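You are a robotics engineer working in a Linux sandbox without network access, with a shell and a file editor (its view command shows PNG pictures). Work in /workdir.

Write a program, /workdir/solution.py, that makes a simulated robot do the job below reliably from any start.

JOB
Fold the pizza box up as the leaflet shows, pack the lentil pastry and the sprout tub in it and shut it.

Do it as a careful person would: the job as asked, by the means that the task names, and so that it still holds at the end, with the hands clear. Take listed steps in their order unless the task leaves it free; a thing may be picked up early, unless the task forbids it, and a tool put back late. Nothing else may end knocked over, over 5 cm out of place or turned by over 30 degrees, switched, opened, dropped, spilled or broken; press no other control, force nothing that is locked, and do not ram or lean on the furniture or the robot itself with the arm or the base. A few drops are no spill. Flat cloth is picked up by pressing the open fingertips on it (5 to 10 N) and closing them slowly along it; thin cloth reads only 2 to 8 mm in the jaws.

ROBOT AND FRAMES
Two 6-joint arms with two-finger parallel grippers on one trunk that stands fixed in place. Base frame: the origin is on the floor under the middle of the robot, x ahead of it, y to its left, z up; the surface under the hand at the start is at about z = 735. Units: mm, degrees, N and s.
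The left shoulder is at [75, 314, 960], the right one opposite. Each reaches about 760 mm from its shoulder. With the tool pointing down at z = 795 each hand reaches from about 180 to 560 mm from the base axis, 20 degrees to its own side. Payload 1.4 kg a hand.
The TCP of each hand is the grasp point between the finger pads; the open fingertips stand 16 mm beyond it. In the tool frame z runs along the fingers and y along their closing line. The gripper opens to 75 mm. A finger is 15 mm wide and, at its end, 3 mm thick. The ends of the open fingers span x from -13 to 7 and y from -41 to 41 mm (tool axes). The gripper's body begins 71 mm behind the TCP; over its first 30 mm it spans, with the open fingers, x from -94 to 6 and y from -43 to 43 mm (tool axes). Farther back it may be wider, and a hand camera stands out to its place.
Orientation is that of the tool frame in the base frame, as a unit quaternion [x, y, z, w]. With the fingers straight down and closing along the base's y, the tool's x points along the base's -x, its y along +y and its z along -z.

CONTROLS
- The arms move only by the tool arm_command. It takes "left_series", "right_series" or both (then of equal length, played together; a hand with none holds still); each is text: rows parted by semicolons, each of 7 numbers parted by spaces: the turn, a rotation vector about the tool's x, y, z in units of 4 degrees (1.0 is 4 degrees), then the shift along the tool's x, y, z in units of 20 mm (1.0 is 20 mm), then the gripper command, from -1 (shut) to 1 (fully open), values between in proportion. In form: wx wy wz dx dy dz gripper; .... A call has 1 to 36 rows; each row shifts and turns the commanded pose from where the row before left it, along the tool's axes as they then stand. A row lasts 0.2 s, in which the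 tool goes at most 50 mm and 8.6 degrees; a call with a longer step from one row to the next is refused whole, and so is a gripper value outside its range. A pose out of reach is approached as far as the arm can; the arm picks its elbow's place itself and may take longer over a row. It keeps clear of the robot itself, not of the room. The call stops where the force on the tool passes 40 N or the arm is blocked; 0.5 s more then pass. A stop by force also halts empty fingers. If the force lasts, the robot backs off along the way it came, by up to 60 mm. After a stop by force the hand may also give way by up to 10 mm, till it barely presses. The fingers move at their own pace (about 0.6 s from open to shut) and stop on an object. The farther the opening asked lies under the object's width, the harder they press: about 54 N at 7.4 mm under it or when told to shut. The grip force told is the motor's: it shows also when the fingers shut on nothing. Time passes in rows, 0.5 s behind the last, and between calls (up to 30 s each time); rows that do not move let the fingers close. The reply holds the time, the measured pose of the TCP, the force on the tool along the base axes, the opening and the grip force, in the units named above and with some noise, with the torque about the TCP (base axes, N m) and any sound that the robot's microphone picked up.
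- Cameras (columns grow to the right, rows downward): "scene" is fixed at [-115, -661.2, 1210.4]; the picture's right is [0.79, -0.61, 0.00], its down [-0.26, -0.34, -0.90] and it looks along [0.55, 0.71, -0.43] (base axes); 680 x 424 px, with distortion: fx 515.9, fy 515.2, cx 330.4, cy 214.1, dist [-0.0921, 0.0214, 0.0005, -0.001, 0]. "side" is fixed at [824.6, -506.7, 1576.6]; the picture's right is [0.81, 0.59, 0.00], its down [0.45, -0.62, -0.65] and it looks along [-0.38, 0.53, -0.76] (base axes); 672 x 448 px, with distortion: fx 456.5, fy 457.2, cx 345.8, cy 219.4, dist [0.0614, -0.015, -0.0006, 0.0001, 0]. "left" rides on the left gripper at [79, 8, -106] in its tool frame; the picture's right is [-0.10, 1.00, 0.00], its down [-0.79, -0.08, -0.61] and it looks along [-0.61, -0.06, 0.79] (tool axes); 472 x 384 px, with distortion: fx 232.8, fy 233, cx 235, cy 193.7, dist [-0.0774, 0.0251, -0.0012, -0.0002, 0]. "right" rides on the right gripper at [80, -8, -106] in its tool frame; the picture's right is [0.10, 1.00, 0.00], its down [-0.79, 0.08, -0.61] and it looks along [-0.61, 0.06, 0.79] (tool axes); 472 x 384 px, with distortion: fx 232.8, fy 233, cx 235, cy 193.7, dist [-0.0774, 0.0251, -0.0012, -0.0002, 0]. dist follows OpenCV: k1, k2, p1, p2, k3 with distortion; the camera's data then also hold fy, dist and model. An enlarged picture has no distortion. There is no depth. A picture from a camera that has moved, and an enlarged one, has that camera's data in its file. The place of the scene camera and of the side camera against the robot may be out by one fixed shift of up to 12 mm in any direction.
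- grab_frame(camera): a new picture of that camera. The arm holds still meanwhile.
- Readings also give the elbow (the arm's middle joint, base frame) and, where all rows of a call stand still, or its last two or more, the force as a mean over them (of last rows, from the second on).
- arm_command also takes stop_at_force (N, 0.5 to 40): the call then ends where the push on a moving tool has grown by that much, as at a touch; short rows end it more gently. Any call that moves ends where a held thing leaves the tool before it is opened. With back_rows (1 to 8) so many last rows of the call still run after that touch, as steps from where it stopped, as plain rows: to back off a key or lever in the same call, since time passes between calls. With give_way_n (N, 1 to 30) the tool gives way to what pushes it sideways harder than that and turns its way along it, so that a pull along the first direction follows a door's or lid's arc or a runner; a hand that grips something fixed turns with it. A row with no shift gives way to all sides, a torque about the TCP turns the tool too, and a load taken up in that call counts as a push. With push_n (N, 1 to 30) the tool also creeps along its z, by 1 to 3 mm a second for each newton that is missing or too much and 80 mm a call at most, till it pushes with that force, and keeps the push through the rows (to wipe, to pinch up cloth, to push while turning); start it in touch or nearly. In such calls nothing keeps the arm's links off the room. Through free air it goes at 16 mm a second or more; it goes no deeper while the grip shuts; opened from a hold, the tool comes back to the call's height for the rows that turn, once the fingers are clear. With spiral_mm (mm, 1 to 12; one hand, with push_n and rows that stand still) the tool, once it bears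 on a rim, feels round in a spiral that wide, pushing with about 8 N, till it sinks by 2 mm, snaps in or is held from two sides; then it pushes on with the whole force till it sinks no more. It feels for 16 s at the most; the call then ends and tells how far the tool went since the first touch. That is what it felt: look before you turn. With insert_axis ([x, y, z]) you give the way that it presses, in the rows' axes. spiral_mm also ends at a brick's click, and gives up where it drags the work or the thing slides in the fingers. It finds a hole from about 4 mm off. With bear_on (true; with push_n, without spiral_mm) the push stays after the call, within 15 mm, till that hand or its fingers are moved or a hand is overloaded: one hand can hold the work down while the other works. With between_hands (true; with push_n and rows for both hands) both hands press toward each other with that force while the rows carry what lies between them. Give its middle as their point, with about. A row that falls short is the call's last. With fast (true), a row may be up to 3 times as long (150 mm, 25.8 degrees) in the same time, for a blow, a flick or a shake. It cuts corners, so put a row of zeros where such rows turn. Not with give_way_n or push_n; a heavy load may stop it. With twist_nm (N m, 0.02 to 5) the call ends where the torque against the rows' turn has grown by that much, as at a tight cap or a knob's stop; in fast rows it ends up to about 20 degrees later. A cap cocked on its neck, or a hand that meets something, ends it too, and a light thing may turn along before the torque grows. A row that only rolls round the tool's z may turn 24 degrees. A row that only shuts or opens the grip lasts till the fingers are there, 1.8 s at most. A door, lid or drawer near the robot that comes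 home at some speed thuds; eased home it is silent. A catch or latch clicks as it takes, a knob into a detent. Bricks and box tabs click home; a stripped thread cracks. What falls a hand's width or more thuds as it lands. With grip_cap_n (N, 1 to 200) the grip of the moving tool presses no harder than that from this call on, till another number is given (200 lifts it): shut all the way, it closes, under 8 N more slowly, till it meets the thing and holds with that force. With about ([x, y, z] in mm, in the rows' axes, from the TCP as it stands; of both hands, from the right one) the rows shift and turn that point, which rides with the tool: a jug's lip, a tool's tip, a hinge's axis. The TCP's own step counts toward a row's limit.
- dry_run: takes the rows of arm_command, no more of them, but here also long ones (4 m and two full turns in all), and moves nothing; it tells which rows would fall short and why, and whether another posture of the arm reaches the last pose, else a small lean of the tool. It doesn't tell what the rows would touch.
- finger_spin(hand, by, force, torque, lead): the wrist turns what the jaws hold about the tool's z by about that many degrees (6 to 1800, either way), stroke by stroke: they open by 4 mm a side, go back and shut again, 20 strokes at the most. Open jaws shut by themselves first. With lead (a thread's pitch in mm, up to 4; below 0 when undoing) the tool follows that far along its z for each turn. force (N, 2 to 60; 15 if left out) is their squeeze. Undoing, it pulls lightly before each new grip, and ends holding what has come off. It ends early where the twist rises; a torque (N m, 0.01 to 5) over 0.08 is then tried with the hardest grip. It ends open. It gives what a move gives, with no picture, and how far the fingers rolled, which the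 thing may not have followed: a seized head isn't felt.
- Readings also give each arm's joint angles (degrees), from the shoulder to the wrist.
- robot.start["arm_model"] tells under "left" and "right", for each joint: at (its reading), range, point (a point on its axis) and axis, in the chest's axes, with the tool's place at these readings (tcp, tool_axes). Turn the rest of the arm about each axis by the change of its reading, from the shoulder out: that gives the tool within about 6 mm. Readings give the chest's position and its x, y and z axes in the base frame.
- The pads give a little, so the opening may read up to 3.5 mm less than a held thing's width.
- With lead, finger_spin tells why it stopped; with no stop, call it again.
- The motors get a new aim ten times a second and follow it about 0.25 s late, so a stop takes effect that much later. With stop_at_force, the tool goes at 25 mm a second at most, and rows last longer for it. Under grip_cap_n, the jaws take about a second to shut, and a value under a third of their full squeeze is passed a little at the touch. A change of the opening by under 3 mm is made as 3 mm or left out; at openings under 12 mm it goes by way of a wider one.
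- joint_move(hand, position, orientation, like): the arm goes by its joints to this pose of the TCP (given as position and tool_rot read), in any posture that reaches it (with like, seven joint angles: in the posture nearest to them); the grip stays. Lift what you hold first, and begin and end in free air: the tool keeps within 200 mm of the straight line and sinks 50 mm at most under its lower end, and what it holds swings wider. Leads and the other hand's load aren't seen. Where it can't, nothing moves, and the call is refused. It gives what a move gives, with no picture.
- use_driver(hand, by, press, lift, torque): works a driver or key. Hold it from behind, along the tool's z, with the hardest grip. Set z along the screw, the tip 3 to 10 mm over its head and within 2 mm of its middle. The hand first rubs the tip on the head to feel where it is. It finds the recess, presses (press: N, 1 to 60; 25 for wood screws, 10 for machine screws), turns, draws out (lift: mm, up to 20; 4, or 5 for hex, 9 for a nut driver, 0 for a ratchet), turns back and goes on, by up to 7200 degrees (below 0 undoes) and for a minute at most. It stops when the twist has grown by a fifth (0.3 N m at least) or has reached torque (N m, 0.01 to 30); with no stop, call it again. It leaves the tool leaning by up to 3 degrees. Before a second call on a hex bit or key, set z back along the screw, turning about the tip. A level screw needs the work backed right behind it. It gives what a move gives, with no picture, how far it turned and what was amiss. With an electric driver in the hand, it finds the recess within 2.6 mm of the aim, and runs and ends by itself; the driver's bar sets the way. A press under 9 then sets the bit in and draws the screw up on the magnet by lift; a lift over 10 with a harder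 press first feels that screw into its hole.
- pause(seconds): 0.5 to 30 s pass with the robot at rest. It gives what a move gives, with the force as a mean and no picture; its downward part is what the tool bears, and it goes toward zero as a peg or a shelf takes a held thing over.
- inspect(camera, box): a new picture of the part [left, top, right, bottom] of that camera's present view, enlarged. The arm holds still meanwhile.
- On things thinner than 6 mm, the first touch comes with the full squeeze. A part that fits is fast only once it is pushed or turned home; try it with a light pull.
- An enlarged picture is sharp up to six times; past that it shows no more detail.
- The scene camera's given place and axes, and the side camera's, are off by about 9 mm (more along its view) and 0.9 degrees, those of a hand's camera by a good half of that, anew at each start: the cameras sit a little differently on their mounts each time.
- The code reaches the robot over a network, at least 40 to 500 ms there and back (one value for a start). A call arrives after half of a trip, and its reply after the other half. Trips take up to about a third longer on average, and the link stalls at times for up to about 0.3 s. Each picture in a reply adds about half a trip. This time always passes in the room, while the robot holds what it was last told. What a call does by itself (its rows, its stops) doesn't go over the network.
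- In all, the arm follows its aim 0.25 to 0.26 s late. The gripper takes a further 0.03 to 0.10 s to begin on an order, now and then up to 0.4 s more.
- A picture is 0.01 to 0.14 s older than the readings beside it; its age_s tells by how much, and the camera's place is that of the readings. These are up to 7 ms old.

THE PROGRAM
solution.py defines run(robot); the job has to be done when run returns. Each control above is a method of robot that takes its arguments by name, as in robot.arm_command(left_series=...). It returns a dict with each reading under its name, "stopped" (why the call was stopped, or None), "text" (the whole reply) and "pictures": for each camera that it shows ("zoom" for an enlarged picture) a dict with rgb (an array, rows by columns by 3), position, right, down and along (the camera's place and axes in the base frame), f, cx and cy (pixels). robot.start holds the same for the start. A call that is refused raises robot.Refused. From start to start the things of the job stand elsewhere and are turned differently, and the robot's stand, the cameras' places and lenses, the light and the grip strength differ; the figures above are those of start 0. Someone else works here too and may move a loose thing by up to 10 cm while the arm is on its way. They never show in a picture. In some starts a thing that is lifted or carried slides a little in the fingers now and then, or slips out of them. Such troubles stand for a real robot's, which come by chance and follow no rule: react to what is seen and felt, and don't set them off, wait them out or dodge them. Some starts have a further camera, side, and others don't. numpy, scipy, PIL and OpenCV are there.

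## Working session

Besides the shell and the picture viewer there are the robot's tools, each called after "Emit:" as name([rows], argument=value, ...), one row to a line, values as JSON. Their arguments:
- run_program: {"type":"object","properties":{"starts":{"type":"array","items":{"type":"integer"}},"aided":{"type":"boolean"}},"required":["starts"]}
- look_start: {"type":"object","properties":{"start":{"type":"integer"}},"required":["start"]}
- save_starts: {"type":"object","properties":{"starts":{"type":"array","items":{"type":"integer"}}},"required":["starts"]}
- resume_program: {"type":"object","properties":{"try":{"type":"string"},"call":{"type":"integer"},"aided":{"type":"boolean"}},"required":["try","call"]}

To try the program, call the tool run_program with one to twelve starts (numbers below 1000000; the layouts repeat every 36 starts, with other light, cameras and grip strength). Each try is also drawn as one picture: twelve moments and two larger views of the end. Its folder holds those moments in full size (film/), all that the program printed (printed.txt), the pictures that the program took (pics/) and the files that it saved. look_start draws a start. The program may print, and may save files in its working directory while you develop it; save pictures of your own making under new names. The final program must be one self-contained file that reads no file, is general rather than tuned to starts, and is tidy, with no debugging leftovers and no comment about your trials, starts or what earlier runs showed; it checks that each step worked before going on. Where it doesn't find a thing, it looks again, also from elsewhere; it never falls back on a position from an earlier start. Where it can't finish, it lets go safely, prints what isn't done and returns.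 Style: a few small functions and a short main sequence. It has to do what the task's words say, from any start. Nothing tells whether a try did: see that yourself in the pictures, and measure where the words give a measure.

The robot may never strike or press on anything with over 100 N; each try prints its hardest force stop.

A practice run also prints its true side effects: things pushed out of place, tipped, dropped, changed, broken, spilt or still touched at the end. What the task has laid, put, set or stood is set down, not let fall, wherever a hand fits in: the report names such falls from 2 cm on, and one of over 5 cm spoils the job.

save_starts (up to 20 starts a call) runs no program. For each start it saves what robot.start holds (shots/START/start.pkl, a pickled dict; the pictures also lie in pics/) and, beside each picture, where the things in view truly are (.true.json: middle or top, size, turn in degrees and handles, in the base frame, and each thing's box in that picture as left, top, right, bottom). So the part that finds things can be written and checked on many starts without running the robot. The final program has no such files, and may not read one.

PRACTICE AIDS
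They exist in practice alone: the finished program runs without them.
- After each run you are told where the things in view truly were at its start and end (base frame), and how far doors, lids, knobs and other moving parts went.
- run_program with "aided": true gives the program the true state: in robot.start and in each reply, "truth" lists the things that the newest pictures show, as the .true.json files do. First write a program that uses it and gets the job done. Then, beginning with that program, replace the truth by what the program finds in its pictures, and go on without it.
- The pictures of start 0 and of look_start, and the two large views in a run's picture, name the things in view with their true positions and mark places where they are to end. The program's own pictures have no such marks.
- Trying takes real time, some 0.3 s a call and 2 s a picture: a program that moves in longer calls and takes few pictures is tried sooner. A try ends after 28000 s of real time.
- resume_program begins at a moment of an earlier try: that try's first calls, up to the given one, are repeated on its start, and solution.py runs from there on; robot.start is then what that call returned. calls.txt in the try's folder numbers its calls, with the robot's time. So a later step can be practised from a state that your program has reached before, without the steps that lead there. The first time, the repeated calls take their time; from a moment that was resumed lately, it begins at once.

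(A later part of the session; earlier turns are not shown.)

```bash
cd /workdir; cat src/d_vision.py src/e_fit.py
```

```text
# ---------------------------------------------------------------- pictures

class View:
    """One picture with its camera's data."""

    def __init__(self, name, picture, parked=False):
        self.name, self.parked = name, parked
        errors = ["slack", "park"] if parked else ["slack", "joints", "base", "mount"]
        self.parts = ["box"] + ([f"{name} {error}" for error in errors] if name in HANDS else [name])
        self.rgb = cv2.GaussianBlur(picture["rgb"].astype(np.float32), (0, 0), 0.7)
        self.size = np.array(self.rgb.shape[1::-1])
        axes = np.column_stack([picture[k] for k in ("right", "down", "along")])
        self.pose = pose(Rotation.from_matrix(axes).as_matrix(), picture["position"])
        self.focal = np.array([picture["f"], picture.get("fy", picture["f"])])
        self.centre = np.array([picture["cx"], picture["cy"]])
        self.dist = np.array(picture.get("dist", np.zeros(5)), float)

    def pixels(self, points):
        """Where points, given in the camera's frame, fall in the picture."""
        n = points[..., :2] / np.maximum(points[..., 2:], 1e-3)
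        x, y = n[..., :1], n[..., 1:]
        r2 = np.minimum(x * x + y * y, 3.0)
        k1, k2, p1, p2, k3 = self.dist
        skew = np.concatenate([2 * p1 * x * y + p2 * (r2 + 2 * x * x), p1 * (r2 + 2 * y * y) + 2 * p2 * x * y], -1)
        return (n * (1 + k1 * r2 + k2 * r2 ** 2 + k3 * r2 ** 3) + skew) * self.focal + self.centre

    def shows(self, points, border=3):
        uv = self.pixels(points)
        return (points[..., 2] > 15) & (uv >= border).all(-1) & (uv < self.size - border).all(-1)

    def colours(self, uv):
        if not uv.size:
            return np.zeros((*uv.shape[:-1], 3))
        return cv2.remap(self.rgb, uv.astype(np.float32), None, cv2.INTER_LINEAR, borderMode=cv2.BORDER_REPLICATE)


def outline_samples(step=6.0):
    """Points along the outlines of all panels: panel, place, outward way, and whether the card is cut there."""
    outlines = [np.float32(panel[3]) for panel in PANELS.values()]
    found = []
    for k, outline in enumerate(outlines):
        for a, b in zip(outline, np.roll(outline, -1, 0)):
            out = np.sign(cv2.contourArea(outline, True)) * unit(b - a)[::-1] * (1, -1)
            count = int(np.linalg.norm(b - a) / step)
            for p in (a + (b - a) * (i + 0.5) / count for i in range(count)):
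                cut = all(cv2.pointPolygonTest(other, tuple(p + out), False) < 0 for other in outlines)
                found.append((k, *p, CARD / 2, *out, 0, cut))
    found = np.array(found)
    return found[:, 0].astype(int), found[:, 1:4], found[:, 4:7], found[:, 7] > 0


def half_planes(outline):
    """Rows (a, b, c) with a x + b y + c >= 0 all over the inside of a flat outline."""
    hull = np.pad(cv2.convexHull(np.float32(outline))[:, 0], ((0, 0), (0, 1)), constant_values=1)
    return np.resize(np.cross(hull, np.roll(hull, -1, 0)), (10, 3))


def lineage(name):
    return [] if name == "base" else [name] + lineage(PANELS[name][0])


EDGE_PANEL, EDGE_POINT, EDGE_OUT, EDGE_CUT = outline_samples()
BOUNDS = np.array([half_planes(panel[3]) for panel in PANELS.values()])
CARRIED = {crease: np.array([crease in lineage(name) for name in PANELS])[EDGE_PANEL] for crease in CREASES}
WOOD = 0.35  # how blue the table looks beside level card


def shade(way):
    """How bright a face that looks this way is beside a level one."""
    return np.interp(way[..., 2], (-1, 0, 1), (0.1, 0.6, 1))


def dot(a, b):
    return (a * b).sum(-1)


def card_hits(poses, eye, points):
    """For each panel and each ray from the eye through a point: how many mm beyond that point they meet."""
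    start = np.einsum("kji,kj->ki", poses[:, :3, :3], eye - poses[:, :3, 3])[:, None]
    rays = (points - eye) @ poses[:, :3, :3]
    share = (CARD / 2 - start[..., 2]) / (rays[..., 2] + 1e-9)
    met = start + share[..., None] * rays
    met[..., 2] = 1
    inside = (met @ BOUNDS.transpose(0, 2, 1) >= 0).all(-1) & (share > 0)
    return np.where(inside, (share - 1) * np.linalg.norm(points - eye, axis=1), np.inf)


class Edges:
    """The edges of the card that a picture should show, each as a step up or down in the blue."""

    def __init__(self, view, seen, angles, chosen=None):
        self.view, self.poses = view, panel_poses(angles)
        i = np.arange(len(EDGE_PANEL)) if chosen is None else np.flatnonzero(chosen)
        poses, eye = np.array(list(self.poses.values())), inv(seen)[:3, 3]
        facing = np.sign(dot(eye - poses[:, :3, 3], poses[:, :3, 2]) - CARD / 2)
        normals, own = poses[:, :3, 2] * facing[:, None], EDGE_PANEL[i]
        out, middle = (np.einsum("nij,nj->ni", poses[own, :3, :3], v[i]) for v in (EDGE_OUT, EDGE_POINT))
        middle += poses[own, :3, 3]
        sight = unit(eye - middle)
        aside = unit(out * dot(sight, normals[own])[:, None] - normals[own] * dot(sight, out)[:, None])
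        cut_face = EDGE_CUT[i] & (dot(sight, out) > 0.3)
        bare = EDGE_CUT[i] | (dot(sight, out) > 0)
        points = middle + np.where(bare[:, None], normals[own], aside) * CARD / 2
        hits = card_hits(poses, eye, points + aside * 1.5)
        hits[own, np.arange(len(i))] = np.inf
        behind = np.where(np.isinf(hits.min(0)), WOOD, shade(normals)[hits.argmin(0)])
        step = np.where(cut_face, 1, np.log(shade(normals)[own] / behind))
        fold = (facing[own] < 0) & (hits.min(0) > -6) & (~bare | (step < 0))
        keep = (np.where(EDGE_CUT[i], hits.min(0) > 0, fold) & (np.abs(step) > 0.25) & (dot(sight, normals[own]) > 0.08)
                & view.shows(apply(seen, points)))
        self.index, self.points, self.aside, self.sign = i[keep], points[keep], aside[keep], np.sign(step[keep])
        self.uv = view.pixels(apply(seen, self.points))
        self.across = view.pixels(apply(seen, self.points + self.aside)) - self.uv

    def steps(self, reach):
        """Offsets in mm across the edges, and how strongly the picture steps there; NaN at the black gripper."""
        offsets = np.arange(-reach - 6, reach + 6.1, 0.5)
        colour = self.view.colours(self.uv[:, None] + self.across[:, None] * offsets[:, None])
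        before, after = colour[:, 10:-14, 2], colour[:, 14:-10, 2]
        steps = self.sign[:, None] * (before - after) / (np.maximum(before, after) + 20)
        black = ndimage.minimum_filter1d(colour.max(-1) < 40, 11)
        steps[ndimage.maximum_filter1d(black, 1 if self.view.parked else 21)[:, 12:-12]] = np.nan
        return offsets[12:-12], steps


# ---------------------------------------------------------------- fitting the box to pictures

FINGERTIPS = np.array([[5.7, -40.0, 16.5], [5.7, 40.0, 16.5]])
CLEAR_STEP = 0.12
FAR_FIT = 16, 12, 8, 5, 3, 2, 2  # how far, in mm, each round of a fit looks for the edges


def seen_by(belief, view):
    """The box's pose in the camera's frame."""
    return inv(belief.camera(view)) @ belief.box()


def edge_slopes(belief, view):
    """The edges that a picture should show, and how many mm they move sideways along each part of the state."""
    seen = seen_by(belief, view)
    edges = Edges(view, seen, belief.angles())

    def moved():
        D = inv(seen) @ seen_by(belief, view)
        return np.r_[D[:3, 3], np.radians(rotvec(D[:3, :3]))]

    J = np.c_[edges.aside, np.cross(edges.points, edges.aside)] @ belief.slopes(moved, view.parts)
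    for name, (point, axis) in HINGES.items():
        swing = np.cross(edges.poses[name][:3, :3] @ axis, edges.points - apply(edges.poses[name], point))
        J[:, belief.at[name][0]] = np.radians(dot(swing, edges.aside)) * CARRIED[name][edges.index]
    return edges, J


def edge_misses(belief, view, reach):
    """How many mm the picture's edges lie beside the believed ones, and the slopes of those."""
    edges, J = edge_slopes(belief, view)
    offsets, steps = edges.steps(reach)
    steps = np.nan_to_num(steps)
    k = np.clip(np.argmax(steps * np.exp(-0.5 * (offsets / reach) ** 2), 1), 1, len(offsets) - 2)
    a, b, c = (steps[np.arange(len(k)), k + d] for d in (-1, 0, 1))
    miss = offsets[k] + 0.5 * np.clip(0.5 * (a - c) / np.minimum(a - 2 * b + c, -1e-6), -1, 1)
    return miss[b > CLEAR_STEP], J[b > CLEAR_STEP]


def clarity(steps):
    return np.clip(steps / CLEAR_STEP - 0.5, 0, 1)


def likely_slide(belief, views):
    """The small move of the box over the table that puts most of its edges on those of the pictures."""
    moves = np.array(list(product(range(-24, 25, 2), range(-24, 25, 2), range(-8, 9))))
    scores = -np.abs(moves) @ (0.5, 0.5, 1.5)
    for view in views:
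        edges, J = edge_slopes(belief, view)
        found = ndimage.maximum_filter1d(clarity(np.nan_to_num(edges.steps(40)[1])), 9)
        columns = np.clip(np.int32(moves @ J[:, belief.at["box"]].T * 2 + 80.5), 0, 160)
        scores += found[np.arange(len(J)), columns].sum(1)
    return moves[scores.argmax()]


def fit(belief, views, reaches, jolt=0):
    """Correct the belief so that the card's edges lie on those of the pictures, beginning `jolt` away from it."""
    x0, P0 = belief.x, belief.P
    belief.x = x0 + jolt
    for reach in reaches:
        miss, J = map(np.concatenate, zip(*(edge_misses(belief, view, reach) for view in views)))
        step = belief.x - x0
        miss += J @ step
        for k in range(8):
            scale = max(0.8, reach * 0.8 * 0.85 ** k)
            weight = 1 / (1 + ((miss - J @ step) / scale) ** 2) ** 2 / max(1.5, reach) ** 2
            P = np.linalg.solve(np.eye(len(x0)) + P0 @ (J.T * weight) @ J, P0)
            step = P @ J.T @ (weight * miss)
        belief.x, belief.P = x0 + step, (P + P.T) / 2


def judge(belief, views):
    """A function that tells of each edge that the pictures should show, from 0 to 1, how clearly it is there."""
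    seen = [seen_by(belief, view) for view in views]

    def agreement(angles, chosen=None):
        found = []
        for view, T in zip(views, seen):
            offsets, steps = Edges(view, T, angles, chosen).steps(4)
            found.append((clarity(steps) * (1 - np.abs(offsets) / 5)).max(1))
        found = np.concatenate(found)
        return found[~np.isnan(found)]

    return agreement


def likeness(belief, views):
    """The share of the believed edges that the pictures bear out."""
    found = judge(belief, views)(belief.angles())
    return found.sum() / (len(found) + 5)


def best_fit(belief, views, reaches, tries):
    """Fit from several beginnings, till one agrees well with the pictures, and keep the best."""
    x0, P0, fits = belief.x, belief.P, []
    jolts = np.random.default_rng(0).multivariate_normal(0 * x0, P0, tries - 1, check_valid="ignore")
    for jolt in [0, *jolts]:
        belief.x, belief.P = x0, P0
        fit(belief, views, reaches, jolt)
        fits.append((likeness(belief, views), belief.x, belief.P))
        if fits[-1][0] > 0.8:
            break
    share, belief.x, belief.P = max(fits, key=lambda found: found[0])
    return share


def carried_by(creases):
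    return np.any([CARRIED[name] for name in creases] + [EDGE_PANEL < 0], 0)


def search_creases(belief, views, before):
    """The angles that suit the pictures best, of the creases that were worked since they stood as `before`."""
    agreement, likely = judge(belief, views), belief.angles()

    def best(angles, choices):
        chosen = carried_by(choices[0])
        return {**angles, **max(choices, key=lambda choice: (agreement({**angles, **choice}, chosen) - 0.5).sum()
                                - max(abs(angle - likely[name]) for name, angle in choice.items()) / 3)}

    angles = likely
    if len(before) > 1:
        angles = best(likely, [{name: angle + share * (likely[name] - angle) for name, angle in before.items()}
                               for share in np.linspace(0, 1.1, 23)])
    for name in [name for name in CREASES if name in before] * min(2, len(before)):
        trials = np.arange(-30 if "ear" in name else -4, 96 if name in ("back", "lid", "front") else 110, 2)
        angles = best(angles, [{name: angle} for angle in [angles[name], *trials]])
    return list(angles.values())


def follow(belief, views, before):
    """Find where the box has slid and how its creases stand now; returns how well the pictures then agree."""
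    belief.shift("box", belief["box"] + likely_slide(belief, views), [4, 4, 1.5])
    placed = copy.deepcopy(belief)
    fit(placed, views, (4, 3, 2))
    placed.shift("creases", belief["creases"], 0)
    angles = search_creases(placed, views, before)
    for each in (belief, placed):
        each.shift("creases", angles, 0)
    fit(belief, views, (5, 4, 3, 2, 2), placed.x - belief.x)
    return likeness(belief, views)


def refit(belief, views, expected):
    """The belief brought up to date with these pictures, and how well they agree with it."""
    before = {name: belief.angle(name) for name in expected}
    belief.loose.update(expected)
    for name in belief.loose:
        belief.shift(name, expected.get(name, belief.angle(name)), 4 if name in expected else 2)
    best = copy.deepcopy(belief)
    share = follow(best, views, before)
    for view in views:
        if share < 0.6:
            moved = copy.deepcopy(belief)
            moved.loosen("box", [100, 100, 15])
            locate(moved, view, 144, np.arange(-20, 21, 4))
            share, best = max((share + 0.001, best), (follow(moved, views, before), moved), key=lambda pair: pair[0])
    for hand in HANDS:
        best.expect(hand + " slack", 0, SLACK)
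    return best, share


def probes(belief, view):
    """Points in the box frame that should show white card, with 1, or the table round it, with -1."""
    eye, poses = inv(seen_by(belief, view))[:3, 3], np.array(list(panel_poses(belief.angles()).values()))
    grid = np.stack(np.meshgrid(np.arange(-400.0, 400, 16), np.arange(-600.0, 500, 16), [0]), -1)[:, :, 0]
    hits = card_hits(poses, eye, grid.reshape(-1, 3))
    up = (poses[:, 2, 2] * np.sign(dot(eye - poses[:, :3, 3], poses[:, :3, 2])))[hits.argmin(0)].reshape(grid.shape[:2])
    beyond = hits.min(0).reshape(up.shape)
    card = np.isfinite(beyond)
    rim = ndimage.binary_dilation(card, iterations=2) & ~ndimage.binary_erosion(card, iterations=2) & (~card | (up > -0.3))
    return (grid + unit(grid - eye) * np.where(card, beyond, 0)[..., None])[rim], np.where(card, 1, -1)[rim]


def locate(belief, view, radius, yaws):
    """Search the table for the card, and correct the belief by where the picture has it."""
    points, signs = probes(belief, view)
    to_camera, steps = inv(belief.camera(view)), np.arange(-radius, radius + 1, 12)
    places = belief["box"] + np.array(list(product(steps, steps, yaws)))

    def paleness(places):
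        spots = np.array([apply(to_camera @ on_table(*place), points) for place in places])
        colour = view.colours(view.pixels(spots))
        return np.where(view.shows(spots) & (colour.max(-1) > 40), colour[..., 2] / (colour[..., 0] + 10), np.nan)

    wood, card = np.nanpercentile(np.append(paleness(places[::37]), WOOD), (15, 90))
    scores = [np.nansum(signs * np.clip((paleness(some) - wood) / (card - wood + 0.01) - 0.5, -0.3, 0.3), 1)
              for some in np.array_split(places, len(places) // 500 + 1)]
    best = to_camera @ on_table(*places[np.concatenate(scores).argmax()])
    marks = np.array(list(product((-90, 90), (-140, 90), [0])))

    def bearings(seen):
        return unit(apply(seen, marks)).ravel()

    belief.correct(lambda: bearings(seen_by(belief, view)), view.parts, bearings(best),
                   12 / np.linalg.norm(best[:3, 3]))


def align(belief, view, radius):
    """Fit one picture whose camera is little known; where that fails, search this far round and fit again."""
    searched = copy.deepcopy(belief)
    share = best_fit(belief, [view], FAR_FIT, 3)
    if share < 0.8:
        locate(searched, view, radius, np.arange(-9, 10, 3))
        if best_fit(searched, [view], FAR_FIT, 20) > share:
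            belief.x, belief.P = searched.x, searched.P
    share = likeness(belief, [view])
    for hand in HANDS:
        belief.expect(hand + " slack", 0, SLACK)
    return share


def fingertip(view, near, half):
    """The top of the dark finger that stands near this pixel, or None."""
    corner = np.maximum(np.round(near).astype(int) - half, 0)
    patch = view.rgb[corner[1]:corner[1] + 2 * half, corner[0]:corner[0] + 2 * half].mean(-1)
    dark, light = np.percentile(patch, 5), np.median(patch[:half // 2])
    blobs = cv2.connectedComponents(np.uint8(patch < (dark + light) / 2))[1]
    finger = np.bincount(blobs[-1], minlength=2)[1:].argmax() + 1
    rows, columns = np.nonzero(blobs == finger)
    if light < dark + 35 or len(rows) < 20 or rows.min() == 0:
        return None
    return corner + (columns[rows < rows.min() + half / 12].mean(), rows.min() - 0.5)


def find_mount(belief, hand, views):
    """Learn how the hand's camera sits from where these pictures show the open fingertips."""
    def expected():
        return views[0].pixels(apply(inv(belief.mount(hand)), FINGERTIPS)).ravel()

    found = [[fingertip(view, near, 60) for view in views] for near in expected().reshape(2, 2)]
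    found = [[tip for tip in tips if tip is not None] for tips in found]
    if not all(found):
        return False
    tips = [sorted(tips, key=lambda tip: tip[1])[len(tips) // 2] for tips in found]
    belief.correct(expected, [hand + " mount"], np.ravel(tips), 1.0)
    return True
```

```bash
cd /workdir; cat src/f_rig.py src/g_look.py
```

```text
# ---------------------------------------------------------------- moving

TIP = np.array([0, 0, 16.0])
HAND_CORNERS = np.array([(0, -41, 16), (0, 41, 16), (-94, 43, -71), (-94, -43, -71), (6, 43, -71), (6, -43, -71),
                         (100, 0, -106), (-44, 0, -166), (-94, 0, -130)])
TRUNK_X, TRUNK_Z = 190, 915


class Trouble(Exception):
    """The job can't go on."""


def between(A, B, share):
    w = rotvec(B[:3, :3] @ A[:3, :3].T)
    return pose(from_rotvec(w * share) @ A[:3, :3], A[:3, 3] + (B[:3, 3] - A[:3, 3]) * share)


def gap(A, B):
    """How far apart two poses are: mm, degrees."""
    return np.linalg.norm(B[:3, 3] - A[:3, 3]), np.linalg.norm(rotvec(A[:3, :3].T @ B[:3, :3]))


def shifted(T, by):
    return pose(p=by) @ T


def tip_height(T, opening):
    """How far the lowest corner of the fingertips is above the table."""
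    return apply(T, [(x, y * (opening / 2 + 3), TIP[2]) for x in (-6, 6) for y in (-1, 1)])[:, 2].min() - TABLE


def leaning(hand, yaw, out, aside=0):
    """Fingers down, then turned, and leant so that they point away from the robot and toward the other arm."""
    return turn(X, arm_base(hand)[0] * aside) @ turn(Y, -out) @ turn(Z, yaw) @ DOWN


def tip_at(R, point):
    return pose(R, point - R @ TIP)


def looking(hand, eye, target):
    """The tool pose that has the hand's camera at the eye, with the target in the free part of its picture."""
    along = unit(target - eye)
    y = unit(np.cross(X, along))
    R = np.column_stack([np.cross(y, along), y, along]) @ turn(Y, 17)
    return pose(R, eye - R @ MOUNT[hand][:3, 3])


def in_steps(start, path, step):
    """The poses of a path, no more than `step` mm and 7 degrees apart."""
    steps = []
    for A, B in zip([start] + path, path):
        mm, degrees = gap(A, B)
        count = max(1, int(np.ceil(max(mm / step, degrees / 7))))
        steps += [between(A, B, (i + 1) / count) for i in range(count)]
    return steps


class Rig:
    """The robot, with its newest readings and the poses that its hands were last told."""

    def __init__(self, robot):
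        self.robot, self.now, self.belief = robot, robot.start, Belief()
        self.aim = {hand: tool_pose(self.now, hand) for hand in HANDS}
        self.opening = {hand: min(OPEN, self.now[hand + "_opening"]) for hand in HANDS}
        self.lenses = {name: View(name, robot.start["pictures"][name]) for name in ("scene", *HANDS)}
        self.busy = set()  # the hands that are at work on something
        self.top = TABLE  # how high the card may stand
        self.clicks = 0  # how many were heard
        self.home = None  # where the box is worked

    def tool(self, hand):
        """The hand's true pose in the base frame."""
        return self.belief.tool(hand, tool_pose(self.now, hand))

    def told(self, hand):
        return self.belief.tool(hand, self.aim[hand])

    def force(self, hand):
        return np.array(self.now[hand + "_force"])

    def width(self, hand):
        return self.now[hand + "_opening"]

    def room(self, hand, poses):
        """How freely the arm reaches all of these poses: below 0 it doesn't."""
        corners = np.concatenate([apply(T, HAND_CORNERS) for T in poses])
        trunk = np.maximum(corners[:, 0] - TRUNK_X, corners[:, 2] - TRUNK_Z).min()
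        return min(trunk, *(self.belief.reading(hand, T)[1] for T in poses))

    def row(self, hand, T, opening):
        """The row that leads to this true pose; the hand's aim goes along."""
        read = self.belief.reading(hand, T)[0]
        D, self.aim[hand], self.opening[hand] = inv(self.aim[hand]) @ read, read, np.clip(opening, 0, OPEN)
        numbers = *rotvec(D[:3, :3]) / 4, *D[:3, 3] / 20, 2 * self.opening[hand] / OPEN - 1
        return " ".join(f"{v:.5f}" for v in numbers)

    def play(self, tracks, step=30, **options):
        """Lead one or both hands through lists of (true pose, opening), till the end or till they are stopped."""
        steps = {}
        for hand, track in tracks.items():
            before = [self.told(hand)] + [T for T, _ in track]
            steps[hand] = [(U, opening) for A, (B, opening) in zip(before, track) for U in in_steps(A, [B], step)]
        count = max(map(len, steps.values()))
        for first in range(0, count, 36):
            series = {hand + "_series": ";".join(self.row(hand, *track[min(i, len(track) - 1)])
                                                 for i in range(first, min(first + 36, count)))
                      for hand, track in steps.items()}
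            self.now = self.robot.arm_command(**series, **options)
            self.clicks += self.now["text"].count("click")
            if self.now["stopped"]:
                self.aim.update({hand: tool_pose(self.now, hand) for hand in tracks})
                if "force" in self.now["stopped"] and "stop_at_force" not in options:
                    raise Trouble(f"the {' or the '.join(tracks)} hand met too much resistance")
                break

    def move(self, hand, path, opening=None, **options):
        opening = self.opening[hand] if opening is None else opening
        self.play({hand: [(T, opening) for T in path]}, **options)

    def lead(self, hand, track, chunk):
        """Follow a track under load: after every few poses, aim past it by as much as the hand fell short."""
        past = np.zeros(3)
        for first in range(0, len(track), chunk):
            part = track[first:first + chunk]
            self.play({hand: [(shifted(T, past), opening) for T, opening in part]}, step=10)
            past = np.clip(past + 0.8 * (part[-1][0] - self.tool(hand))[:3, 3], -20, 20)

    def go(self, hand, path, opening=None, step=30):
        """Move through free air and make sure that the hand arrives."""
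        for _ in range(4):
            self.move(hand, path, opening, step=step)
            mm, degrees = gap(self.tool(hand), path[-1])
            if mm < 2.2 and degrees < 1.2:
                return
            path, self.aim[hand] = path[-1:], tool_pose(self.now, hand)
        if mm > 6:
            raise Trouble(f"the {hand} hand did not get where it has to go")

    def raised(self, hand, T, height):
        """This pose, lifted till both fingertips are at the height, and drawn in as far as the arm needs."""
        T = shifted(T, Z * max(0, height - tip_height(T, OPEN)))
        tip = apply(T, TIP)
        axis = np.cross(unit((tip - arm_base(hand)[1]) * (1, 1, 0)), Z)
        leant = [about(tip, turn(axis, degrees)) @ T for degrees in sorted(range(-30, 61, 3), key=abs)]
        return next((U for U in leant if self.room(hand, [U]) > 6), T)

    def travel(self, hand, path, opening):
        """Rise, swing over by the joints to above the path's first pose, and go down along the path."""
        height = max(110, self.top - TABLE + 45)
        self.move(hand, [self.raised(hand, self.told(hand), height)])
        above = self.raised(hand, path[0], height)
        a, b = (arm_joints(hand, T)[0] for T in (self.told(hand), above))
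        count = int(np.abs(b - a).max() / 6) + 1
        swing = [arm_frames(hand, a + (b - a) * i / count)[-1] for i in range(1, count + 1)]
        swing = [shifted(T, Z * max(0, TABLE + height - 10 - apply(T, HAND_CORNERS)[:, 2].min())) for T in swing]
        self.go(hand, swing + [above, path[0]], opening, step=40)
        if path[1:]:
            self.go(hand, path[1:], step=10)

    def park(self, hand):
        """Wait in front of the shoulder, with the hand's camera on the box."""
        corners = self.belief.corners()
        eye = 290, {"left": 280, "right": -390}[hand], max(TABLE + 330, self.top + 190)
        T = self.raised(hand, looking(hand, np.array(eye), (corners.min(0) + corners.max(0)) / 2), 0)
        if hand not in self.busy and gap(self.told(hand), T)[0] > 20:
            self.travel(hand, [T], OPEN)

    def let_go(self, hand):
        """Open the fingers a little and draw the hand back from its work."""
        for _ in range(2):
            if hand in self.busy:
                T, opening = self.tool(hand), self.opening[hand]
                if opening < self.width(hand) - 1:
                    opening = self.width(hand) + 20
                with suppress(Trouble):
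                    self.move(hand, [shifted(T, unit(Z - T[:3, 2]) * mm) for mm in (1, 2, 4, 15, 60)], opening,
                              grip_cap_n=200)
                    self.busy.remove(hand)

    def picture(self, camera, box=None):
        if box is None:
            return View(camera, self.robot.grab_frame(camera=camera)["pictures"][camera])
        return View(camera, self.robot.inspect(camera=camera, box=[int(v) for v in box])["pictures"]["zoom"])

    def close_up(self, camera, points):
        """An enlarged picture of the part of the camera's view where these points lie."""
        lens = self.lenses[camera]
        at = self.tool(camera) @ self.belief.mount(camera) if camera in HANDS else self.belief.camera(lens)
        uv = lens.pixels(apply(inv(at), points))
        low = np.clip(uv.min(0) - 20, 0, lens.size - 60)
        return self.picture(camera, (*low, *np.clip(uv.max(0) + 20, low + 60, lens.size)))


# ---------------------------------------------------------------- looking

def survey(rig, expected=None):
    """Look at the box with every free camera; `expected` names the creases that were worked and their likely angles."""
    expected = expected or {}
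    after = copy.deepcopy(rig.belief)
    for name, angle in expected.items():
        after.expect(name, angle, 0)
    corners = np.r_[rig.belief.corners(), after.corners()]
    rig.top = corners[:, 2].max()
    for hand in HANDS:
        rig.park(hand)
    views = [rig.close_up(camera, corners) for camera in rig.lenses if camera not in rig.busy]
    refit(rig, views, expected)
    rig.top = rig.belief.corners()[:, 2].max()


def calibrate(rig, hand):
    """Learn how the hand and its camera truly sit, from pictures of the blank in three postures."""
    rig.park(OTHER[hand])
    sign, shoulder = arm_base(hand)
    tips, views = [], []
    for x, y, z, yaw, out, aside in ((-30, 40, 140, 27, 0, 0), (-20, 40, 90, -17, 16, 16), (-30, 30, 110, 73, -11, 16)):
        spot = apply(rig.belief.box(), (x, -sign * y, z))
        spot[:2] -= unit((spot - shoulder)[:2]) * max(0, np.hypot(*(spot - shoulder)[:2]) - 500)
        rig.go(hand, [rig.raised(hand, tip_at(leaning(hand, sign * yaw, out, aside), spot), 0)], OPEN)
        tips.append(rig.picture(hand, (125, 90, 345, 255)))
        views.append(rig.picture(hand))
    calibrate_fit(rig, hand, tips, views)
```

```bash
cd /workdir; cat src/h_fold.py src/j_tray.py
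```

```text
# ---------------------------------------------------------------- ways to take hold of the card

FINGER = 3.0  # thickness at the tip


class Stance:
    """A hand astride a crease. Places are (out, up) from the crease; at angle 90 the fingers point straight down."""

    def __init__(self, belief, name, hand, facing=1, along=0, lean=0):
        self.belief, self.hand, self.facing, self.along, self.lean = belief, hand, facing, along, lean
        parent, point, way, _ = PANELS[name]
        line = np.cross(Z, way)
        crease = pose(np.column_stack([way, line, Z]), np.array([*point, CARD / 2]) + np.abs(line) * along)
        self.crease = panel_poses(belief.angles())[parent] @ crease

    def frame(self):
        return self.belief.box() @ self.crease

    def tip(self, finger):
        """The fingertip that stands this far outward of the hand's middle, in the tool's frame."""
        return TIP + Y * self.facing * finger

    def pose(self, angle, place, finger=0.0):
        R = turn(Y, 90 - angle) @ turn(X, -self.lean) @ np.column_stack([self.facing * Y, self.facing * X, -Z])
        return self.frame() @ pose(R, (place[0], 0, place[1]) - R @ self.tip(finger))

    def holding(self, angle, radius):
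        """The pose that holds the panel by its faces, the tips this far from the crease."""
        return self.pose(angle, radius * way_of(angle))

    def spanning(self, outer, inner):
        """The pose and the opening that have the two fingertips at these places."""
        opening = np.linalg.norm(outer - inner)
        return self.pose(90 + heading_of(outer - inner), outer, opening / 2), opening


def outer_face(angle, radius, off=0):
    """A place on the outside of a panel that stands at this angle."""
    return radius * way_of(angle) + (CARD / 2 + off) * way_of(angle - 90)


def best_stance(rig, name, hand, poses, alongs=(0,), leans=(0,), enough=8):
    """The stance in which the arm has most room for the poses that it has to take."""
    def merit(stance):
        room = rig.room(hand, poses(stance))
        return min(room, enough) + room / 20 - abs(stance.lean) / 10 - abs(stance.along - np.mean(alongs)) / 50

    return max((Stance(rig.belief, name, hand, *choice) for choice in product((1, -1), alongs, leans)), key=merit)


class Grasp:
    """A hold on a panel's faces: the fingertips at a point of the flat blank, pointing along a heading."""

    def __init__(self, belief, name, point, heading, facing):
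        self.belief, self.name = belief, name
        z = np.array([*way_of(heading), 0])
        self.flat = tip_at(np.column_stack([np.cross(facing * Z, z), facing * Z, z]), (*point, CARD / 2))

    def pose(self, angles, back=0):
        """The hand's pose when the named creases stand at these angles, drawn back along the fingers by `back`."""
        panel = panel_poses({**self.belief.angles(), **angles})[self.name]
        return self.belief.box() @ panel @ self.flat @ pose(p=-Z * back)

    def path(self, first, last, count):
        first, last = ({**self.belief.angles(), **angles} for angles in (first, last))
        return [self.pose({name: first[name] + (last[name] - first[name]) * (i + 1) / count for name in first})
                for i in range(count)]

    def sweep(self, first, top, last):
        """Poses of the whole way: in, through these angles, and out."""
        ends = [self.pose(first, 60), self.pose(first), self.pose(last, 80)]
        return ends + self.path(first, top, 4) + self.path(top, last, 4)


def sprung_back(angle):
    """Where a crease comes to rest after it was bent this far."""
    return 0.62 * (angle - 16)


def bear_down(rig, hand, pose_for, force):
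    """Press with this force; `pose_for` gives the pose to tell for a force. Returns the force to ask for."""
    asked = 0.6 * force
    for _ in range(3):
        rig.move(hand, [pose_for(asked)], step=6)
        asked += np.clip(0.8 * (force - rig.force(hand)[2]), -10, 10)
    return asked


def press(rig, hand, spots, force, lean=12, goal=None):
    """Hold the blank down with the shut fingers on one of these spots, which the arm also reaches at the goal."""
    boxes = [rig.belief.box()] + ([] if goal is None else [goal])

    def standing(spot, yaw, out, aside):
        return tip_at(leaning(hand, yaw, out, aside), (*spot, CARD))

    def cost(choice):
        spot, yaw, out, aside = choice
        room = rig.room(hand, [shifted(box @ standing(*choice), Z * z) for box in boxes for z in (-12, 50)])
        return max(0, 8 - room) + np.hypot(out, aside - lean) / 8 + abs(yaw) / 60 + spots.index(spot)

    T = boxes[0] @ standing(*min(product(spots, (0, -45, 45), range(0, 33, 8), (lean, lean + 12)), key=cost))
    rig.park(OTHER[hand])
    rig.travel(hand, [shifted(T, Z * 45), shifted(T, Z * 6)], 0)
    rig.busy.add(hand)
    bear_down(rig, hand, lambda asked: bearing(hand, T, TIP, -Z * asked), force)


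def is_at(rig, place, within):
    return (np.abs(rig.belief["box"] - place) < within).all()


def hold_front(rig, place):
    """Pinch the finished front wall with the left hand, and slide the box to a place."""
    T = Stance(rig.belief, "front", "left").pose(90, (-3.4, 18))
    rig.travel("left", [shifted(T, Z * 50), T], 36)
    rig.busy.add("left")
    rig.move("left", [T, T], 0)
    if not 6 < rig.width("left") < 14:
        raise Trouble("the left hand has not got the front wall")
    if not is_at(rig, place, (8, 8, 3)):
        rig.go("left", [on_table(*place) @ inv(rig.belief.box()) @ rig.tool("left")], step=12)
        rig.belief.shift("box", place, [3, 3, 2])
        survey(rig)


def pinch(rig, hand, T):
    """Shut the fingers on a panel."""
    rig.busy.add(hand)
    rig.move(hand, [T] * 3, 0)
    if rig.width(hand) < 0.8:
        raise Trouble(f"the {hand} hand missed the card")


# ---------------------------------------------------------------- folding the tray
# Each action returns the angles at which it should have left the creases that it worked.

WORK = 372, -55, 0  # where both arms reach all of the box
EAR_REST = {BACK: 90, FRONT: 76}  # the front ears have to spring against their wall, to be caught under its top


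def drag(rig, place):
    """Slide the blank under a fingertip of each hand."""
    start, goal, force = rig.belief.box(), on_table(*place), 14
    way = np.linalg.norm(apply(goal - start, [(0, 115, 0), (0, -170, 0)]), axis=1).max()
    end = 1 + 12 / way  # the arms give this much before the blank follows
    press(rig, "left", [(0, 115), (-50, 115), (-50, 170)], force, 0, between(start, goal, end))
    press(rig, "right", [(0, -170), (-50, -170)], force, 0, between(start, goal, end))
    told = {hand: inv(start) @ rig.told(hand) for hand in HANDS}
    tips = {hand: apply(inv(start) @ rig.tool(hand), TIP) for hand in HANDS}
    past = {hand: np.zeros(3) for hand in HANDS}
    for share in [*np.linspace(0, end, int(way / 35) + 2)[1:], end, end]:
        box = between(start, goal, share)
        rig.play({hand: [(shifted(box @ told[hand], past[hand]), 0)] for hand in HANDS}, step=8)
        for hand in HANDS:
            short = apply(box, tips[hand]) - apply(rig.tool(hand), TIP)
            past[hand] += *(0.6 * short[:2]), (rig.force(hand)[2] - force) / 4
    rig.belief.shift("box", place, [4, 4, 2])


def bring_blank(rig, place):
    for _ in range(4):
        if is_at(rig, place, (14, 18, 4)):
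            return
        attempt(rig, drag, place)
        survey(rig)
    raise Trouble("the blank would not slide within reach")


class Foot:
    """The right hand astride a side wall: its inner fingertip pins the base down, the outer one works the wall."""

    def __init__(self, rig, name, inset):
        self.inset, self.force = inset, 25

        def poses(stance):
            self.stance = stance
            return [self.pose(88, OPEN, 0, 60), self.pose(88, 68), self.squeezing(120 if inset > 25 else 95)[0]]

        self.stance = best_stance(rig, name, "right", poses, alongs=(0, -20, -40), leans=(0, 8, 15, 22), enough=18)
        rig.travel("right", [self.pose(88, OPEN, 0, up) for up in (60, 5)], OPEN)
        rig.busy.add("right")
        self.force = bear_down(rig, "right", lambda asked: self.pose(88, OPEN, asked), self.force)

    def pose(self, angle, opening, force=None, up=0):
        force = self.force if force is None else force
        T = self.stance.pose(angle, (-self.inset, CARD / 2 + up + FINGER * max(0, way_of(angle - 90)[1])), -opening / 2)
        return bearing("right", T, self.stance.tip(-opening / 2), self.stance.frame()[:3, :3] @ (-force / 9, 0, -force))

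    def squeezing(self, wall):
        """The pose and the opening that have the outer fingertip on the face of the wall at this angle."""
        tilt = np.interp(wall, (80, 120), (25, 38))
        opening = (self.inset * way_of(wall)[1] + CARD / 2) / way_of(wall - tilt)[1]
        return self.pose(90 + tilt, opening), opening

    def leaving(self, opening):
        return [(self.pose(90, opening, self.force * share), opening) for share in (1, 0.5, 0)]


def raise_wall(rig, side):
    """Squeeze a side wall toward a fingertip on the base: first its edge, tilting the hand, then its face."""
    bring_blank(rig, np.add(rig.home, (6, 0, 0)) if side == NEAR else WORK)
    name = SIDE[side]
    angle = rig.belief.angle(name)
    reach = outer_face(angle, WALL)[0]
    foot = Foot(rig, name, min(68 - reach, 57))
    span = foot.inset + reach
    if angle < 55:
        rig.move("right", [foot.pose(88, span + 3)] + [foot.pose(88, span)] * 3, span - 10, grip_cap_n=10.5)
        while foot.inset + 12 < rig.width("right") < span - 5.5:
            span = rig.width("right")
            rig.move("right", [foot.pose(90, span - 12)] * 3, span - 15)
        span = rig.width("right")
    if angle < 55 and span > foot.inset + 12:
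        tilts = [(85, 0), (85, 0)] * int(angle < 8) + [(92, 0), (99, 1), (106, 2.5), (112, 4.5), (117, 6)]
        rig.move("right", [foot.pose(tilt, span - less) for tilt, less in tilts], span - 20)
        width = rig.width("right")
        if width > span - 17:
            rig.play({"right": [(foot.pose(110, width + 6), width + 6)] + foot.leaving(min(OPEN, span + 6))})
            return {name: angle + max(4, 13 - angle / 5)}
    top = np.interp(foot.inset, (28, 57), (135, 160))
    track = [foot.squeezing(a) for a in np.linspace(max(angle, 80), top, 9)]
    rig.play({"right": track}, step=8, grip_cap_n=12)
    rig.robot.pause(seconds=4)
    rig.play({"right": track[-2::-2] + foot.leaving(max(65, foot.inset + 15))})
    return {name: sprung_back(top), **{f"{name} {end} ear": -8 for end in END.values()}}


def roll_ear(rig, hand, side, end):
    """Take an ear from above, by its faces, and turn it well past square."""
    name, top, radius = f"{SIDE[side]} {END[end]} ear", 16 + EAR_REST[end] / 0.62, 42
    angle = rig.belief.angle(name)

    def merit(choice):
        stance, first = choice
        room = rig.room(hand, [stance.holding(a, radius) for a in (first, 60, 105, top)])
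        return min(8, room) - abs(abs(stance.lean) - 90) / 20 - (first - angle) / 10

    stances = [Stance(rig.belief, name, hand, facing, side * 115.7, -side * end * lean)
               for facing in (1, -1) for lean in (60, 75, 90, 105)]
    stance, first = max(product(stances, angle + np.arange(0, 31, 10)), key=merit)
    astride, held = stance.pose(first, radius * way_of(angle)), stance.holding(first, radius)
    rig.travel(hand, [shifted(astride, Z * 40), astride], 36)
    rig.play({hand: [(astride, 20), (between(astride, held, 0.5), 8)]})
    pinch(rig, hand, held)
    rig.move(hand, [stance.holding(a, radius) for a in np.linspace(first, top, 16)])
    rig.robot.pause(seconds=5)
    rig.move(hand, [stance.holding(a, radius) for a in np.linspace(top, sprung_back(top), 8)])
    rig.let_go(hand)
    return {name: EAR_REST[end]}


def fold_ears(rig, end):
    bring_blank(rig, WORK)
    hand, spot = ("left", (0, -220)) if end == FRONT else ("right", (0, 165))
    press(rig, OTHER[hand], [spot], 18)
    expected = {}
    for side in SIDE:
        if rig.belief.angle(f"{SIDE[side]} {END[end]} ear") < EAR_REST[end] - 10:
            expected.update(roll_ear(rig, hand, side, end))
    return expected


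def raise_front(rig):
    """Push a fingertip against the front panel's free edge and swing it up."""
    bring_blank(rig, WORK)
    press(rig, "right", [(0, -30)], 27, lean=20)
    stance = best_stance(rig, "front", "left", lambda s: [s.pose(90, (100, 0))])

    def edge(angle, bite):
        bend = 0.6 * min(angle, 12)
        return WALL * way_of(angle) + 6.7 * way_of(angle + bend) + (45.3 - bite) * way_of(angle + 2 * bend)

    def at(place):
        return stance.pose(90, place, -FINGER)

    rig.travel("left", [at((104, 30)), at((104, 6))], 0)
    rig.busy.add("left")
    rig.move("left", [at((104, -4))], step=4)
    rig.move("left", [at((90, -5))] + [at((80, up)) for up in (-5, -3, -2, -1, 0, 1, 2, 3, 4, 6, 8)])
    rig.lead("left", [(at(edge(a, max(20 - a / 5, 11 + a / 12)) + (0, 1)), 0) for a in [*np.linspace(6, 86, 17), 86]], 6)
    rig.move("left", [at(edge(a, bite)) for a, bite in ((70, 14), (55, 10), (45, 0), (40, -15))], step=12)
    return {"front": 36, "top": 18, "inner": 3}


def crease_top(rig):
    """Take the inner wall by its faces and bend it over the front wall's top."""
    front, top, inner = (rig.belief.angle(name) for name in ("front", "top", "inner"))
    stance = Stance(rig.belief, "front", "left", lean=25)

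    def at(front, top, radius=5):
        return stance.pose(front + top, WALL * way_of(front) + radius * way_of(front + top))

    first, bent, last = (front, top + inner), (20, 104), (45, sprung_back(104))
    rig.travel("left", [at(*first, radius) for radius in (75, 40, 5)], 30)
    pinch(rig, "left", at(*first))
    rig.lead("left", [(at(*key), 0) for key in [*np.linspace(first, bent, 15), bent]], 4)
    rig.robot.pause(seconds=4)
    rig.move("left", [at(*key) for key in np.linspace(bent, last, 8)])
    rig.play({"left": [(at(*last), 20), (at(*last), 34), (at(*last, 75), 34)]})
    rig.busy.remove("left")
    return {"front": front, "top": 53, "inner": inner}


def astride(stance, opening, up):
    """The fingers pointing down on both sides of the front wall, the outer one on its face."""
    return stance.pose(91, (CARD / 2, up), max(opening, 10) / 2), opening


def rolling(stance):
    """The way of a hand that pushes the front wall up with one finger and draws the inner wall down with the other."""
    front0, top0, inner0 = (stance.belief.angle(name) for name in ("front", "top", "inner"))

    def pushing(front, off=0):
        return stance.pose(np.interp(front, (30, 88), (32, 24)), outer_face(front, 29, off), OPEN / 2), OPEN

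    def bending(total, off):
        top = min(88, max(top0, total - 8 - inner0))
        ridge = WALL * way_of(89) + 6.7 * way_of(89 + top)
        return stance.spanning(outer_face(89, 29), ridge + outer_face(89 + max(total, top0 + inner0), 33, off))

    down = [astride(stance, *key) for key in ((36, 26), (33, 19), (30, 13), (28, 10))]
    if front0 > 75 and top0 + inner0 > 160:
        return [astride(stance, 36, up) for up in (110, 60)] + down
    under = pushing(front0, 6)[0]
    return ([(shifted(under @ pose(p=-Z * 60), Z * 5), OPEN), (under, OPEN)]
            + [pushing(a) for a in (*np.linspace(front0, 88, 4), 88)]
            + [bending(*key) for key in ((0, 8), (70, 0), (86, 0), (102, 0), (118, 0))] + down)


def roll_front(rig):
    """Roll the inner wall over the ears, squeeze it home and stroke it down till its tabs click."""
    press(rig, "right", [(0, -30)], 27, lean=20)
    stance = best_stance(rig, "front", "left", lambda s: [T for T, _ in rolling(s)], leans=range(-30, 31, 10))
    track, clicks = rolling(stance), rig.clicks
    rig.travel("left", [track[0][0], track[1][0]], track[0][1])
    rig.busy.add("left")
    rig.lead("left", track[2:], 1)
    for _ in range(4):
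        closing = (22, 10), (16, 11), (0, 13), (0, 14), (0, 14), (0, 14)
        rig.play({"left": [astride(stance, *key) for key in closing]}, grip_cap_n=200)
        rig.play({"left": [astride(stance, 0, up) for up in (13, 13, 13, 11, 9, 7, 5, 3, 1, 0, 0)]}, grip_cap_n=4)
        if rig.clicks > clicks:
            return {"front": 90, "top": 80, "inner": 98}
    raise Trouble("the tabs did not click")


def seat_tabs(rig):
    """Press the top of the front wall flat, so that the tabs stand deep in their slots."""
    T = rig.belief.box() @ tip_at(leaning("left", -90, 0), (0, END_Y - 4.5, WALL + CARD))
    rig.travel("left", [shifted(T, Z * 30), shifted(T, Z * 6)], 0)
    rig.busy.add("left")
    bear_down(rig, "left", lambda asked: bearing("left", T, TIP, -Z * asked), 25)
    rig.robot.pause(seconds=2)
    return {"front": 90, "top": 88, "inner": 91}
```

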